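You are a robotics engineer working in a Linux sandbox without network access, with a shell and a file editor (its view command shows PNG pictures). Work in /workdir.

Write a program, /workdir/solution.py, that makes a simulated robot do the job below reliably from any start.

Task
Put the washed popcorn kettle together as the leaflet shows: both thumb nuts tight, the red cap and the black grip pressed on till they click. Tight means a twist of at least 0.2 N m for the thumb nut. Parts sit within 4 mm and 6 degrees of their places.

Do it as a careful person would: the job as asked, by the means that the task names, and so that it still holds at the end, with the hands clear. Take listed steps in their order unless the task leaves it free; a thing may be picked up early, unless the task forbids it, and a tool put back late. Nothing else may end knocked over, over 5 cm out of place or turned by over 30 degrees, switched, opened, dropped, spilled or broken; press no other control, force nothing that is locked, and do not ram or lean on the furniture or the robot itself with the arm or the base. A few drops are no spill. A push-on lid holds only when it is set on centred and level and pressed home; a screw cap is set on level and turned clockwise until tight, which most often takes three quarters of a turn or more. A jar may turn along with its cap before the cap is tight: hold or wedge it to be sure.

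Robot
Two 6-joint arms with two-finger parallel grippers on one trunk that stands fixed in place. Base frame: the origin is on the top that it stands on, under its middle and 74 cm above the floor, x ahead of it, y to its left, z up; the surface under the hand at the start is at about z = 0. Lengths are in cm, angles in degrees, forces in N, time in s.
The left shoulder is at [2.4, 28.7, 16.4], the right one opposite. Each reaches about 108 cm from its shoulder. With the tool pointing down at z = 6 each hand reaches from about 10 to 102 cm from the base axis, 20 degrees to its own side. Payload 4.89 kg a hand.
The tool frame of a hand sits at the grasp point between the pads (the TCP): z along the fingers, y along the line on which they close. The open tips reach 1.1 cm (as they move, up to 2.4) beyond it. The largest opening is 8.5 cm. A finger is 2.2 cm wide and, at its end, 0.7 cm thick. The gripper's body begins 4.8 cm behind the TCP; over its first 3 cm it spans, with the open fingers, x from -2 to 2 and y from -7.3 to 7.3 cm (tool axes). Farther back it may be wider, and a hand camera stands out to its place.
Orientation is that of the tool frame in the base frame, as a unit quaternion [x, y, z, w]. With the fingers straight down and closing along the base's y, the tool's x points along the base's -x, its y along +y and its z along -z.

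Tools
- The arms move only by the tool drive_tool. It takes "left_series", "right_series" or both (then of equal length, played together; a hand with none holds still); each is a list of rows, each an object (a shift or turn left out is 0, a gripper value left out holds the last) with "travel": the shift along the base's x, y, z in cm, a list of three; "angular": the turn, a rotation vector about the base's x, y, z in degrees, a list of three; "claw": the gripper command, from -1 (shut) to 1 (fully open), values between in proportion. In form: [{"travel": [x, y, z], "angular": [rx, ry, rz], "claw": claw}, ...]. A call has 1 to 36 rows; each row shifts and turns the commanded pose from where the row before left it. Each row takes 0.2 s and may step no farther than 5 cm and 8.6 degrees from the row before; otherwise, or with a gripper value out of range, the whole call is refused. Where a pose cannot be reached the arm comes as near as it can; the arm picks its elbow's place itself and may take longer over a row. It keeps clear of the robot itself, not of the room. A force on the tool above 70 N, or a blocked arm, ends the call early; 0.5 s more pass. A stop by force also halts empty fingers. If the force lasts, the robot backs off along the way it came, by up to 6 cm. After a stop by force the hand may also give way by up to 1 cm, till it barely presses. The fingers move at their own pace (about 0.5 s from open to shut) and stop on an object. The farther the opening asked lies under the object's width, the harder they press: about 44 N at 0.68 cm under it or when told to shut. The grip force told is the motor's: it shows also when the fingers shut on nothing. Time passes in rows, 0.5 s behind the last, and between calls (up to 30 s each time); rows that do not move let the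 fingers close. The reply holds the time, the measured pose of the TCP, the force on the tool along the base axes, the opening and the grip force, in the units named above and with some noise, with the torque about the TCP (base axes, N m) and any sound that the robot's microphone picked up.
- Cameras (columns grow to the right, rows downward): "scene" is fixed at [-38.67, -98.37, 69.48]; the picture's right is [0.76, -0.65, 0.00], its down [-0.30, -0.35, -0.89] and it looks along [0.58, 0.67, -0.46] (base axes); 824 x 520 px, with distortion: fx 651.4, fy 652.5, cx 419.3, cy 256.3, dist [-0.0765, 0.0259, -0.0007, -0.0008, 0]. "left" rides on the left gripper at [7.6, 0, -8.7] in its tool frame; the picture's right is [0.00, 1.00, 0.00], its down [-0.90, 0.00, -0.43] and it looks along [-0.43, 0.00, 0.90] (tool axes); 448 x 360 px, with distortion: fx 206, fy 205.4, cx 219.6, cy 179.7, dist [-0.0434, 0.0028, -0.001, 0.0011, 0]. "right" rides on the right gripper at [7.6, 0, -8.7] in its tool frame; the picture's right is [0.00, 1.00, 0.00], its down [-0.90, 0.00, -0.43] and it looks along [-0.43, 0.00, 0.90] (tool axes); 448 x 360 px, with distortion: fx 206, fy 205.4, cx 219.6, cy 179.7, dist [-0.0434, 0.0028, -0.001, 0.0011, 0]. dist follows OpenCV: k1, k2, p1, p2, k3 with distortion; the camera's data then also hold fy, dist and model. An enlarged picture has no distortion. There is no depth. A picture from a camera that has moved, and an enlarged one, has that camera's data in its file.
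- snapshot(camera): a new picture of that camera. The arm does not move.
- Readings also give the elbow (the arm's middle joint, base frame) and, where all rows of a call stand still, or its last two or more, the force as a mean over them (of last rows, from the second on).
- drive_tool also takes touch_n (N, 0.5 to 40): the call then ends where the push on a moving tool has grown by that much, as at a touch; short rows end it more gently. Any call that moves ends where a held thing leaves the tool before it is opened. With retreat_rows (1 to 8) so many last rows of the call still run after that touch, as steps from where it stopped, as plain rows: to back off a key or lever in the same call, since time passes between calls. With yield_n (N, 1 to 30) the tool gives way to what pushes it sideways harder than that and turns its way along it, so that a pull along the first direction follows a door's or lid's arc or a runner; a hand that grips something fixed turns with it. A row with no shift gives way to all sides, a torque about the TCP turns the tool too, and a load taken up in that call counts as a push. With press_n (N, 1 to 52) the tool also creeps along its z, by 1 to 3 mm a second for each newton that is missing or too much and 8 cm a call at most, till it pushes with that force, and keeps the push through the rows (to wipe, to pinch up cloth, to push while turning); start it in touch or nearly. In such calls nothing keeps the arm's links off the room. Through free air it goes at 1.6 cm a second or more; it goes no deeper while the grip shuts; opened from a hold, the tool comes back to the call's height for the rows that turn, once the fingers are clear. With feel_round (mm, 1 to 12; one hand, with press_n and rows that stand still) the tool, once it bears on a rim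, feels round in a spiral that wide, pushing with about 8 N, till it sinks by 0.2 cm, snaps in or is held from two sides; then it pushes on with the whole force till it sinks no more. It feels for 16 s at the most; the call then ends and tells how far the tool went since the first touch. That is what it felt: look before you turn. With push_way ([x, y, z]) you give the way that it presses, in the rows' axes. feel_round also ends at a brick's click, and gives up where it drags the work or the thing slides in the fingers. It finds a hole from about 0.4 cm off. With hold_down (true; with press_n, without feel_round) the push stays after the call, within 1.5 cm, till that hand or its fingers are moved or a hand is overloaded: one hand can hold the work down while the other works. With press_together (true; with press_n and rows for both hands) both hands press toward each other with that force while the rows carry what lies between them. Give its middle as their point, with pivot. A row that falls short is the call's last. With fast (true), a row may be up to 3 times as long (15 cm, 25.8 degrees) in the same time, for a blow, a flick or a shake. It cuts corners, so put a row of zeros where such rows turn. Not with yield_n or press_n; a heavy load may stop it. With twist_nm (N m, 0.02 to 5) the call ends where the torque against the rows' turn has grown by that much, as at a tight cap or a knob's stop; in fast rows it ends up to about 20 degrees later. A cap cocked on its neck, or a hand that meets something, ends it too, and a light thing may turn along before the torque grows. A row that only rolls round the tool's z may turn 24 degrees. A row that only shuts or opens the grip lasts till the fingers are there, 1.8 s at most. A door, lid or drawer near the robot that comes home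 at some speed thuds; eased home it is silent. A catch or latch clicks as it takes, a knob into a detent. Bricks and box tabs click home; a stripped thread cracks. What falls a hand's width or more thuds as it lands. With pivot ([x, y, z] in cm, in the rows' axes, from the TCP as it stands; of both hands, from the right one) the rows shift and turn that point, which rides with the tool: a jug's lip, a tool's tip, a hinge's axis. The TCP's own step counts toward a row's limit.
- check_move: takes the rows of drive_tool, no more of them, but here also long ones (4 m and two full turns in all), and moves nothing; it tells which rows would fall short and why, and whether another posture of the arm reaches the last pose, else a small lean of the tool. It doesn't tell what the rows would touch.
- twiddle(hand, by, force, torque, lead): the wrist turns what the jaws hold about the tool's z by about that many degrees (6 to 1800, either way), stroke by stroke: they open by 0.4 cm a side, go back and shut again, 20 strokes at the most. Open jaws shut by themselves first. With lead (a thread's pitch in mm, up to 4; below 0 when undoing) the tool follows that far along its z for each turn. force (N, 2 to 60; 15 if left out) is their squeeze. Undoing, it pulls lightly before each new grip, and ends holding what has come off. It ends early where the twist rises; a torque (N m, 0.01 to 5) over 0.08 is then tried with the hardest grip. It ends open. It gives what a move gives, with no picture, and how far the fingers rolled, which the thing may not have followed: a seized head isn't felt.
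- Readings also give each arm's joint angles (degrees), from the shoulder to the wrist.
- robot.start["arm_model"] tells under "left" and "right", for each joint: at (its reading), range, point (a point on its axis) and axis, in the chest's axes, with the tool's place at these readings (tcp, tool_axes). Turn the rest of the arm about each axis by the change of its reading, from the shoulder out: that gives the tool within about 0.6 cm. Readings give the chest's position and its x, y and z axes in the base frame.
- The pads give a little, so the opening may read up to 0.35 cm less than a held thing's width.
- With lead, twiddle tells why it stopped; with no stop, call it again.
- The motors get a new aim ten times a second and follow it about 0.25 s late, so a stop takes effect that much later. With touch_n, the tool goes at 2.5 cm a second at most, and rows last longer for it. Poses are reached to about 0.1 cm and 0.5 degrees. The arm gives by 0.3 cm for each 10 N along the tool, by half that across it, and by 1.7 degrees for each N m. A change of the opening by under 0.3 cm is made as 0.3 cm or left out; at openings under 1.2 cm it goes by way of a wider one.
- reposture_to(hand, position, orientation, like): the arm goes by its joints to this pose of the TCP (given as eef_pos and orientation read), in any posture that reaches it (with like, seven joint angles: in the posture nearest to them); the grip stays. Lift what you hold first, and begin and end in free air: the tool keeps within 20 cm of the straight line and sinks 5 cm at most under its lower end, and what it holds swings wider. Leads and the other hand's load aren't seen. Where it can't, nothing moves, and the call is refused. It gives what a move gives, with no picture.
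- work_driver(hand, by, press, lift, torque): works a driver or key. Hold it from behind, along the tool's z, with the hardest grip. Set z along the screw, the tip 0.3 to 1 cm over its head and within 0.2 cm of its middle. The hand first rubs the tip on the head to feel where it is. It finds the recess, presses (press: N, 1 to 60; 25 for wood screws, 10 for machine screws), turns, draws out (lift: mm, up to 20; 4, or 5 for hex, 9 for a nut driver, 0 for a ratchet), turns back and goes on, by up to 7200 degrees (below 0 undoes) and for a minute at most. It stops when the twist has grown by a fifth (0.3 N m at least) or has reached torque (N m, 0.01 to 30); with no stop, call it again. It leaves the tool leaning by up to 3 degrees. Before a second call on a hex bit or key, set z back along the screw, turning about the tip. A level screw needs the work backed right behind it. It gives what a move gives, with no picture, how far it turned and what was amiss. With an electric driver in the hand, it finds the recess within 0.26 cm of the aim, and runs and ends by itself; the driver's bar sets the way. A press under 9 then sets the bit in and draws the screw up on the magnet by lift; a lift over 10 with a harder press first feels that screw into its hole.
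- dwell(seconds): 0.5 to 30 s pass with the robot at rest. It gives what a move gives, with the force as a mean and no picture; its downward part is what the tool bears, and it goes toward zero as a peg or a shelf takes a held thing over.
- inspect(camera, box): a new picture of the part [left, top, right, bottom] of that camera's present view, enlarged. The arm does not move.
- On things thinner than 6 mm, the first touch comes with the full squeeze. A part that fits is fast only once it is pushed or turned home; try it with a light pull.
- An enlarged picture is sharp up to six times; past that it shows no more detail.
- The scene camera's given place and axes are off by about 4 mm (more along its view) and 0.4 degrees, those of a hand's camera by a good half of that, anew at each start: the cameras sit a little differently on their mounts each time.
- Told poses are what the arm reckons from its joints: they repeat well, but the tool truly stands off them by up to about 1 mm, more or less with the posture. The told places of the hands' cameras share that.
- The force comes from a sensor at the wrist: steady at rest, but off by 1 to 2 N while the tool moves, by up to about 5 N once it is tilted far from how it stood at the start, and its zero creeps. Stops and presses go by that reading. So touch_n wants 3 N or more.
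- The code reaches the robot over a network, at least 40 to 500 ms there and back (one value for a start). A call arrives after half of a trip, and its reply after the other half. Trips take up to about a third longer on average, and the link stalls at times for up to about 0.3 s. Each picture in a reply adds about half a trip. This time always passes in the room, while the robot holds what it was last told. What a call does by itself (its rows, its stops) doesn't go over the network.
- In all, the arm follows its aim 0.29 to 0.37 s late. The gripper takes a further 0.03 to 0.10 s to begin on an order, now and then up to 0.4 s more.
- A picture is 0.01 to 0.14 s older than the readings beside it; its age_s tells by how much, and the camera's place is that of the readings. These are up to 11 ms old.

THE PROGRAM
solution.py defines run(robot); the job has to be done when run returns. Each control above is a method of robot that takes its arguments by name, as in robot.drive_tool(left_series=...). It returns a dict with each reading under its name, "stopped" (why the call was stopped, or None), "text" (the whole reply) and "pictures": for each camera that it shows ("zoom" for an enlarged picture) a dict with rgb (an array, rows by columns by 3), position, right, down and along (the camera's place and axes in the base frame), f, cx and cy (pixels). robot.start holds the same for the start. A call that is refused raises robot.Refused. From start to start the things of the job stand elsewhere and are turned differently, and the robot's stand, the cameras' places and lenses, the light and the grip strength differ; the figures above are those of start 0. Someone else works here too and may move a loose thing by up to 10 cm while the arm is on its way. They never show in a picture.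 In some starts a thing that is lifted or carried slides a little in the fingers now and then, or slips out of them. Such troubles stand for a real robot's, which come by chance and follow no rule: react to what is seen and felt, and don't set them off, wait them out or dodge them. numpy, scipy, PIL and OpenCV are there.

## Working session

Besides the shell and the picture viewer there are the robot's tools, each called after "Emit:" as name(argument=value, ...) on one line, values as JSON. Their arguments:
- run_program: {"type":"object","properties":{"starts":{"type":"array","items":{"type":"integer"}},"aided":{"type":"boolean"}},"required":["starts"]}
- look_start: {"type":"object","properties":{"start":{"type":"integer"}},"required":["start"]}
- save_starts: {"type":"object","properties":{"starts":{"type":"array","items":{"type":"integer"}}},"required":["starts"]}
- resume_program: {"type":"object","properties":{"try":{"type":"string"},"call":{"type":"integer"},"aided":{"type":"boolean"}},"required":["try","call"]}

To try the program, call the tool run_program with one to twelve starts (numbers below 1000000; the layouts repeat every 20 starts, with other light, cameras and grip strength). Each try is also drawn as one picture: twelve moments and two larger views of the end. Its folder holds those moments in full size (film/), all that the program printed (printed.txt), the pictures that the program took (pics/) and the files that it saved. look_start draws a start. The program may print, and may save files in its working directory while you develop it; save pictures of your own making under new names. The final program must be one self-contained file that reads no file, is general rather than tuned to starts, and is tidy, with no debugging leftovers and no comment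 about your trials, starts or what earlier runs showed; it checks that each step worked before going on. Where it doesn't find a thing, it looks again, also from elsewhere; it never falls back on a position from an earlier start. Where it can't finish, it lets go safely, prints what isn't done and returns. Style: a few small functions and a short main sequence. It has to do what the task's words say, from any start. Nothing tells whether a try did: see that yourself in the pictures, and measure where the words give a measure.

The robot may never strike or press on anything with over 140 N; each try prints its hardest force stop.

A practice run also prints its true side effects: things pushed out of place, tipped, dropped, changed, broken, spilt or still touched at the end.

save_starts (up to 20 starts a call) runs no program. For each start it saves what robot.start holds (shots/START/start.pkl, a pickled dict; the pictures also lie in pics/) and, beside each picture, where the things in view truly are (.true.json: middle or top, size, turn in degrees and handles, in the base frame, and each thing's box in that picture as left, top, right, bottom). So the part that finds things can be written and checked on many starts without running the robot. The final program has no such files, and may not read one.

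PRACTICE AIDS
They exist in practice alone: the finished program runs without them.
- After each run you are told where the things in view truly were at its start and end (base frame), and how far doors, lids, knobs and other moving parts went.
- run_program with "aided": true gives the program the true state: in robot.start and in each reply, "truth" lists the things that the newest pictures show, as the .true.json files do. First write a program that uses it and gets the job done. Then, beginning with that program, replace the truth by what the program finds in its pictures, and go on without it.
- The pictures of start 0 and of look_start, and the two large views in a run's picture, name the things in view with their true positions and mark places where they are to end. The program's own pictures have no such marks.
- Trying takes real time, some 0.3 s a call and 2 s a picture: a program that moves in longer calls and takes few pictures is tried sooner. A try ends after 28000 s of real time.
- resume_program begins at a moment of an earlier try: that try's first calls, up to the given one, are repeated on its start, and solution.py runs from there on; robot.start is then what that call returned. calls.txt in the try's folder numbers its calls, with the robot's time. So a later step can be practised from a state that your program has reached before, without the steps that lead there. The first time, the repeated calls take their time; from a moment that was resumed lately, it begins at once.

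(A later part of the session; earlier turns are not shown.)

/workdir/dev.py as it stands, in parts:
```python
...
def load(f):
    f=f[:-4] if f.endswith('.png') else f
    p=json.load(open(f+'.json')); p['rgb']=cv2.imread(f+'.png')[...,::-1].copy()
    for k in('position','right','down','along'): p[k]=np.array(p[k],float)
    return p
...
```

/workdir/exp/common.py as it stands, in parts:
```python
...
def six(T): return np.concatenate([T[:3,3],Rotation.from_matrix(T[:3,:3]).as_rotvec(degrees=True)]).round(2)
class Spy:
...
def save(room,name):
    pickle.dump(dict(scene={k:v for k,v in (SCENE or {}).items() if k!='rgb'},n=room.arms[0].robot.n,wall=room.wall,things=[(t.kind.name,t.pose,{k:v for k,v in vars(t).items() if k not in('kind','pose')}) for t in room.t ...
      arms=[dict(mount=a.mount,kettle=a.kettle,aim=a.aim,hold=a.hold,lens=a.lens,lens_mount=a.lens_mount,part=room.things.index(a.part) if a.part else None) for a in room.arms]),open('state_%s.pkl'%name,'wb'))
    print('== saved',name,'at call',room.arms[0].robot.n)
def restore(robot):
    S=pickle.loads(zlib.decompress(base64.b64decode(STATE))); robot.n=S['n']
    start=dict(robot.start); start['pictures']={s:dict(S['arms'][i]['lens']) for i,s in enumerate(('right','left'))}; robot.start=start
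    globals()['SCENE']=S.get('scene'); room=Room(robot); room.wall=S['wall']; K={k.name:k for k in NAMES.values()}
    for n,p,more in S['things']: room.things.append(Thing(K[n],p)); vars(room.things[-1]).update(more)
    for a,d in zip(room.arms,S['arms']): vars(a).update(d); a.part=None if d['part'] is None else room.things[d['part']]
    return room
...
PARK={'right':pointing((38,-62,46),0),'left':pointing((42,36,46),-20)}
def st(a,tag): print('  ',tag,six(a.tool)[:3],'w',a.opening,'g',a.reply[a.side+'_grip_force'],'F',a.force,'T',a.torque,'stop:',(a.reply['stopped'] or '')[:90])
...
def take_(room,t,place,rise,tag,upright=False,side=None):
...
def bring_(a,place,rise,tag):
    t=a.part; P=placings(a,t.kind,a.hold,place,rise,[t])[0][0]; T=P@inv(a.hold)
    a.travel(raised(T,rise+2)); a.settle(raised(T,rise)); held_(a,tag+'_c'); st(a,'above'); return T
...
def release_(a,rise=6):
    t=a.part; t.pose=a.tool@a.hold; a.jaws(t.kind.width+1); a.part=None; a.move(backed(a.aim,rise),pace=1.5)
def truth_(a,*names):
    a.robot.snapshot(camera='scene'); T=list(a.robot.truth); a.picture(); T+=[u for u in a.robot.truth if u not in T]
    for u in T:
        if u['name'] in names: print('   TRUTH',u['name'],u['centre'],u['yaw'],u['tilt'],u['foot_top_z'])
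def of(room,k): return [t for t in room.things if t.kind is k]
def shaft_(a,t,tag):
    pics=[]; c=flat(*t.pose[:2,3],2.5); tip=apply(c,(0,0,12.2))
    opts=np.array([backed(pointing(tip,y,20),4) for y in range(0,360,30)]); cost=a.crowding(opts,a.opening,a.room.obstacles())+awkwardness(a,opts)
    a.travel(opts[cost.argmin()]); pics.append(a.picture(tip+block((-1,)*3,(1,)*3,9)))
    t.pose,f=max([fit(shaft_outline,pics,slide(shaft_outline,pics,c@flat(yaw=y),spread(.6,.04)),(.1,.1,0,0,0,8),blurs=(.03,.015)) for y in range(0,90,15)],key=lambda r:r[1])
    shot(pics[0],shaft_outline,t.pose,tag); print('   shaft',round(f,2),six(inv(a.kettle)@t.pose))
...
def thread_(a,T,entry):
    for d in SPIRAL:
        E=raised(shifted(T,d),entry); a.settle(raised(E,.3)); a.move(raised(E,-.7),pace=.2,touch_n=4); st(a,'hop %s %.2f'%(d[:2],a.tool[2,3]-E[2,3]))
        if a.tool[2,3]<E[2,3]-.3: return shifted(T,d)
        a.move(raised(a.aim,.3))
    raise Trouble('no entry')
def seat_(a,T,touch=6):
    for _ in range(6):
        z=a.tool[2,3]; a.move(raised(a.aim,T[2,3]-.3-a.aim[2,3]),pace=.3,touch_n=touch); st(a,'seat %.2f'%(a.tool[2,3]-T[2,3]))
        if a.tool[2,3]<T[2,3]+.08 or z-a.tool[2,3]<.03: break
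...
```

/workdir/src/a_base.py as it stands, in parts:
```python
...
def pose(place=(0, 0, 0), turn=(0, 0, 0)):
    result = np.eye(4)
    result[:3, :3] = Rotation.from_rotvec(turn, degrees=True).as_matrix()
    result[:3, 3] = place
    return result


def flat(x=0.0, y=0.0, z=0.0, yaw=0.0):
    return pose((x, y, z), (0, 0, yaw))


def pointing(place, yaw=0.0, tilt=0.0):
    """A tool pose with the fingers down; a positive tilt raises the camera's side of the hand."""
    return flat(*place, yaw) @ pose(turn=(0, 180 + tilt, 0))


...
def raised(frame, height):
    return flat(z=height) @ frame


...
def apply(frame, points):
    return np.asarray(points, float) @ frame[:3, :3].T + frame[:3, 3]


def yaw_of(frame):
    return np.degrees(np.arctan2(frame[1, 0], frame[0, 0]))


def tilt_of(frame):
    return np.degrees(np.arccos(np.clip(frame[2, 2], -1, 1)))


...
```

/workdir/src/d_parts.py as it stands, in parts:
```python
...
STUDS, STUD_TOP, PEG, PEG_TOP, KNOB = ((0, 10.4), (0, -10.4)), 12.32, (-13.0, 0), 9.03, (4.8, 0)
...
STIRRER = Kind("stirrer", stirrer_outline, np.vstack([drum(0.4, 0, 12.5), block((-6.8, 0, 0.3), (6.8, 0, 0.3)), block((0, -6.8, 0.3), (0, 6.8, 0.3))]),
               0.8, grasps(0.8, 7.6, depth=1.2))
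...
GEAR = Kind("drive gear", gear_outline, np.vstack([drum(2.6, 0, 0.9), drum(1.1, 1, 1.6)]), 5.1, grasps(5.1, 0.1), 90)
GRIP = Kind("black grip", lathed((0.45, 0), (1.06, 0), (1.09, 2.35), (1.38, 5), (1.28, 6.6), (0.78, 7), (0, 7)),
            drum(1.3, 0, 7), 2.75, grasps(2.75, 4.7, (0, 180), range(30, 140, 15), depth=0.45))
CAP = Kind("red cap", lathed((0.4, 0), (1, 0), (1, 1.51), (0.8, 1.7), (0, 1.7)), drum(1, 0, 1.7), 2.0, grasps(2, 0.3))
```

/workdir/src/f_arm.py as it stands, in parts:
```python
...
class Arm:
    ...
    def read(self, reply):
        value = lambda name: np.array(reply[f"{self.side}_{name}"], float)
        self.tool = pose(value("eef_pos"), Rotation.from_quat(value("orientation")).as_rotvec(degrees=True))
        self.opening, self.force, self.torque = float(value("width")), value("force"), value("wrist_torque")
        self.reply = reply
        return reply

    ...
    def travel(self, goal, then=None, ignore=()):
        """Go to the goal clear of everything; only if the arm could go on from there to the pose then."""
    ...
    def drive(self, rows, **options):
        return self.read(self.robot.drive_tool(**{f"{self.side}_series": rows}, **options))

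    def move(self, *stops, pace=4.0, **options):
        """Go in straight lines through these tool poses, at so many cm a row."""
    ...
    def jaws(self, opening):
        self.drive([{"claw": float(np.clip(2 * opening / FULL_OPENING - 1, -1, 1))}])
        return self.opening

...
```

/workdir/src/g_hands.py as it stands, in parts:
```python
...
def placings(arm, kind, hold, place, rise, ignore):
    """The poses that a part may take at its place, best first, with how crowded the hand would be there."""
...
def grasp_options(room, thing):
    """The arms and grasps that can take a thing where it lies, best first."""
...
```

```bash
cd /workdir && grep -v '^LAY=' exp/common.py | sed -n 56,200p; echo ------; cat exp/e4.py; echo ------; cat build.py; echo -----; cat exp/e3.py; cat mont.py
```

```text
    p=SCENE; v=np.array([p['right'],p['down'],p['along']])@(np.array(P)-p['position'])
    u=np.clip(p['cx']+p['f']*v[0]/v[2],412/z,824-412/z); w=np.clip(p['cy']+p['f']*v[1]/v[2],260/z,520-260/z)
    cv2.imwrite('v_%s.png'%name,robot.inspect(camera='scene',box=[int(u-412/z),int(w-260/z),int(u+412/z),int(w+260/z)])['pictures']['zoom']['rgb'][...,::-1])
PARK={'right':pointing((38,-62,46),0),'left':pointing((42,36,46),-20)}
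def st(a,tag): print('  ',tag,six(a.tool)[:3],'w',a.opening,'g',a.reply[a.side+'_grip_force'],'F',a.force,'T',a.torque,'stop:',(a.reply['stopped'] or '')[:90])
def choose_(room,t,place,rise,upright=False,side=None):
    for a,g in grasp_options(room,t):
        if upright and g[2,2]>-.999 or side and a.side!=side: continue
        if placings(a,t.kind,inv(g),place(a),rise,[t])[1][0]<.8: return a,g
    raise Trouble('no grasp')
def take_(room,t,place,rise,tag,upright=False,side=None):
    a,g=choose_(room,t,place,rise,upright,side); k=t.kind
    for o in room.arms:
        if o is not a and apart(o.tool,PARK[o.side])>1: o.travel(PARK[o.side])
    a.jaws(open_for(k)); a.travel(backed(t.pose@g,7),then=t.pose@g)
    p0=t.pose; f=look_closely(a,t); print(tag,a.side,'tilt',round(180-tilt_of(t.pose@g)),'found',round(f,2),six(inv(p0)@t.pose))
    if f<.4:
        a.picture(); n=[n for n in NAMES if NAMES[n] is k][0]; u=min([u for u in a.robot.truth if u['name']==n],key=lambda u:norm(u['centre'][:2]-t.pose[:2,3])); t.pose=frame_of(n,u['centre'],u['yaw']); print('MOVED',u)
        return take_(room,t,place,rise,tag,upright,side)
    a.move(backed(t.pose@g,7)); a.move(t.pose@g,touch_n=8); st(a,'down'); a.settle(t.pose@g)
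    a.jaws(0); st(a,'shut')
    p=a.picture(margin_round(t,.3)); p1,f=fit(k.outline,[p],t.pose,(.2,.2,0,0,0,3)); shot(p,k.outline,p1,tag+'_a'); print('   gripped',round(f,2),six(inv(t.pose)@p1))
    a.part,a.hold=t,inv(a.tool)@p1; a.move(backed(a.aim,5),pace=1.5); st(a,'lifted'); held_(a,tag+'_b')
    return a
def held_(a,tag):
    t=a.part; t.pose=a.tool@a.hold; p=a.picture(margin_round(t,.3)); p1,f=fit(t.kind.outline,[p],t.pose,(.2,.2,.2,2,2,3)); shot(p,t.kind.outline,p1,tag)
    print('   held',round(f,2),six(inv(t.pose)@p1),'hold',six(a.hold)); return p1
def bring_(a,place,rise,tag):
    t=a.part; P=placings(a,t.kind,a.hold,place,rise,[t])[0][0]; T=P@inv(a.hold)
    a.travel(raised(T,rise+2)); a.settle(raised(T,rise)); held_(a,tag+'_c'); st(a,'above'); return T
def lower_(a,T,beyond=.5,touch=5):
    a.move(raised(T,-beyond),pace=.3,touch_n=touch); st(a,'lowered'); print('   off by',a.tool[:3,3]-T[:3,3],a.reply['text'][:0])
def release_(a,rise=6):
    t=a.part; t.pose=a.tool@a.hold; a.jaws(t.kind.width+1); a.part=None; a.move(backed(a.aim,rise),pace=1.5)
def truth_(a,*names):
    a.robot.snapshot(camera='scene'); T=list(a.robot.truth); a.picture(); T+=[u for u in a.robot.truth if u not in T]
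    for u in T:
        if u['name'] in names: print('   TRUTH',u['name'],u['centre'],u['yaw'],u['tilt'],u['foot_top_z'])
def of(room,k): return [t for t in room.things if t.kind is k]
def shaft_(a,t,tag):
    pics=[]; c=flat(*t.pose[:2,3],2.5); tip=apply(c,(0,0,12.2))
    opts=np.array([backed(pointing(tip,y,20),4) for y in range(0,360,30)]); cost=a.crowding(opts,a.opening,a.room.obstacles())+awkwardness(a,opts)
    a.travel(opts[cost.argmin()]); pics.append(a.picture(tip+block((-1,)*3,(1,)*3,9)))
    t.pose,f=max([fit(shaft_outline,pics,slide(shaft_outline,pics,c@flat(yaw=y),spread(.6,.04)),(.1,.1,0,0,0,8),blurs=(.03,.015)) for y in range(0,90,15)],key=lambda r:r[1])
    shot(pics[0],shaft_outline,t.pose,tag); print('   shaft',round(f,2),six(inv(a.kettle)@t.pose))
SPIRAL=sorted([np.array([.12*(i+j/2),.104*j,0]) for i in range(-4,5) for j in range(-4,5)],key=norm)[:19]
def thread_(a,T,entry):
    for d in SPIRAL:
        E=raised(shifted(T,d),entry); a.settle(raised(E,.3)); a.move(raised(E,-.7),pace=.2,touch_n=4); st(a,'hop %s %.2f'%(d[:2],a.tool[2,3]-E[2,3]))
        if a.tool[2,3]<E[2,3]-.3: return shifted(T,d)
        a.move(raised(a.aim,.3))
    raise Trouble('no entry')
def seat_(a,T,touch=6):
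    for _ in range(6):
        z=a.tool[2,3]; a.move(raised(a.aim,T[2,3]-.3-a.aim[2,3]),pace=.3,touch_n=touch); st(a,'seat %.2f'%(a.tool[2,3]-T[2,3]))
        if a.tool[2,3]<T[2,3]+.08 or z-a.tool[2,3]<.03: break
def screw_(a,T):
    for i in range(5):
        r=a.read(a.robot.twiddle(hand=a.side,by=1800,force=15,torque=.3,lead=1.0)); st(a,'twiddled %.2f'%(a.tool[2,3]-T[2,3])); print('    ',{k:v for k,v in r.items() if k[:4] not in('left','righ','ches','text','trut')})
        if r['stopped'] or a.tool[2,3]-T[2,3]<.05: break
    a.aim=a.tool; a.part.pose=a.tool@a.hold; a.part=None; a.move(backed(a.tool,6)); truth_(a,'thumb nut')
------
def run(robot):
    robot=Spy(robot); room=restore(robot); R,L=room.arms; a=R; S=of(room,STIRRER)[0]
    L.jaws(5); shaft_(L,S,'shaft1')
    t=of(room,BUSH)[0]; pl=lambda a:flat(*S.pose[:2,3],11.1); a=take_(room,t,pl,5,'bush'); T=bring_(a,pl(a),5,'bush'); T=thread_(a,T,4.0); seat_(a,T); release_(a); truth_(a,'shaft bush','stirrer'); 
    a.jaws(5); shaft_(a,S,'shaft2'); save(room,'bush')
    t=of(room,GEAR)[0]; pl=lambda a:S.pose@flat(z=10); a=take_(room,t,pl,3.5,'gear',True); T=bring_(a,pl(a),3.5,'gear'); T=thread_(a,T,2.6); seat_(a,T); release_(a); truth_(a,'drive gear','stirrer'); 
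    a.jaws(5); shaft_(a,S,'shaft3'); save(room,'gear')
    t=of(room,CAP)[0]; pl=lambda a:flat(*S.pose[:2,3],14.1); a=take_(room,t,pl,2,'cap'); T=bring_(a,pl(a),2,'cap'); seat_(a,T); save(room,'capon'); release_(a); truth_(a,'shaft cap')
    top=pointing(apply(t.pose,(0,0,1.7+2.42)),yaw_of(a.tool)+180); a.jaws(0); a.travel(raised(top,2)); a.move(raised(top,-1),pace=.2,touch_n=4); st(a,'touch cap')
    for f in (10,20,30,45):
        r=a.drive([{}]*8,press_n=f); st(a,'press %d'%f); print('     ',{k:v for k,v in r.items() if k[:4] not in('left','righ','ches','text','trut','pict')})
    a.aim=a.tool; a.move(raised(a.tool,6)); truth_(a,'shaft cap'); save(room,'cap')
------
"""build.py [exp.py] [state.pkl]: src/*.py (+ experiment) -> solution.py"""
import glob,sys,base64,zlib
txt=''.join(open(f).read() for f in sorted(glob.glob('/workdir/src/*.py')))
if len(sys.argv)>1:
    txt+='\n'+open('/workdir/exp/common.py').read()
    if len(sys.argv)>2: txt+='\nSTATE=%r\n'%base64.b64encode(zlib.compress(open(sys.argv[2],'rb').read()))
    txt+='\n'+open(sys.argv[1]).read()
open('/workdir/solution.py','w').write(txt); compile(txt,'solution.py','exec')
-----
def run(robot):
    global SCENE
    SCENE=robot.start['pictures']['scene']
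    robot=Spy(robot); room=Room(robot); K=from_layout(robot,room); R,L=room.arms
    for a in room.arms: a.move(raised(a.tool,42-a.tool[2,3]))
    for a in room.arms: a.travel(PARK[a.side])
    for a in room.arms: calibrate_(a,K); a.travel(PARK[a.side]); print(six(a.kettle))
    save(room,'cal')
    t=of(room,POT)[0]; pl=lambda a:a.kettle@flat(z=2.2); a=take_(room,t,pl,11,'pot'); T=bring_(a,pl(a),11,'pot'); lower_(a,T); release_(a); truth_(a,'inner pot','kettle shell'); save(room,'pot')
    t=of(room,STIRRER)[0]; pl=lambda a:a.kettle@flat(z=2.6); a=take_(room,t,pl,9,'stir'); T=bring_(a,pl(a),9,'stir'); lower_(a,T); release_(a); truth_(a,'inner pot','stirrer'); save(room,'stir')
    for i,(t,at) in enumerate(zip(of(room,SPACER),STUDS)):
        pl=lambda a:a.kettle@flat(*at,9); a=take_(room,t,pl,4,'sp%d'%i); T=bring_(a,pl(a),4,'sp%d'%i); lower_(a,T); release_(a); truth_(a,'spacer'); save(room,'sp%d'%i)
    t=of(room,BAR)[0]; pl=lambda a:a.kettle@flat(z=10.6); a=take_(room,t,pl,5.5,'bar'); T=bring_(a,pl(a),5.5,'bar'); lower_(a,T); release_(a); truth_(a,'crossbar','stirrer'); save(room,'bar')
import sys,cv2,numpy as np
def mont(files,out,cols=2,scale=1.0,gain=1.0):
    ims=[cv2.imread(f) if isinstance(f,str) else f for f in files]
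    h=max(i.shape[0] for i in ims);w=max(i.shape[1] for i in ims)
    rows=(len(ims)+cols-1)//cols
    M=np.zeros((rows*h,cols*w,3),np.uint8)
    for k,i in enumerate(ims):
        i=np.clip(i*gain,0,255).astype(np.uint8)
        if isinstance(files[k],str): cv2.putText(i,files[k].split('/')[-1][:-4],(3,12),0,0.4,(0,255,255),1)
        M[k//cols*h:k//cols*h+i.shape[0],k%cols*w:k%cols*w+i.shape[1]]=i
    if scale!=1: M=cv2.resize(M,None,fx=scale,fy=scale,interpolation=cv2.INTER_AREA if scale<1 else cv2.INTER_CUBIC)
    cv2.imwrite(out,M)
if __name__=='__main__':
    mont(sys.argv[5:],sys.argv[1],int(sys.argv[2]),float(sys.argv[3]),float(sys.argv[4]))
```

View /workdir/start0/pics/000_scene.png

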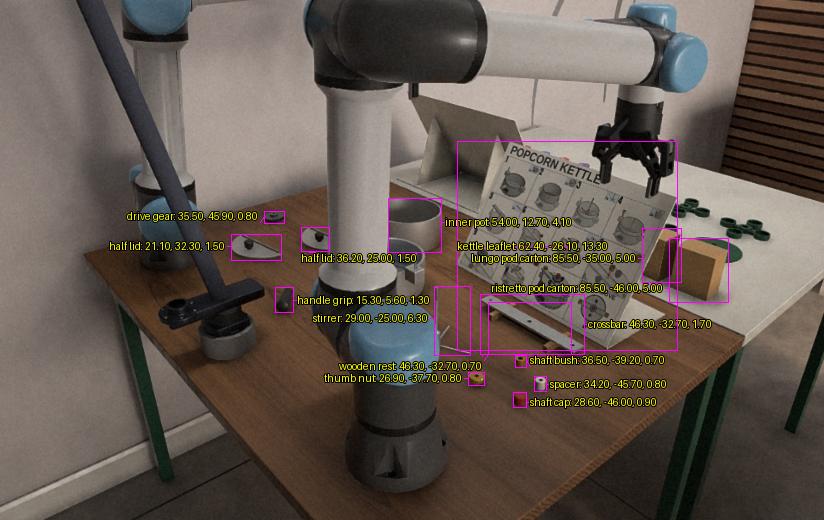

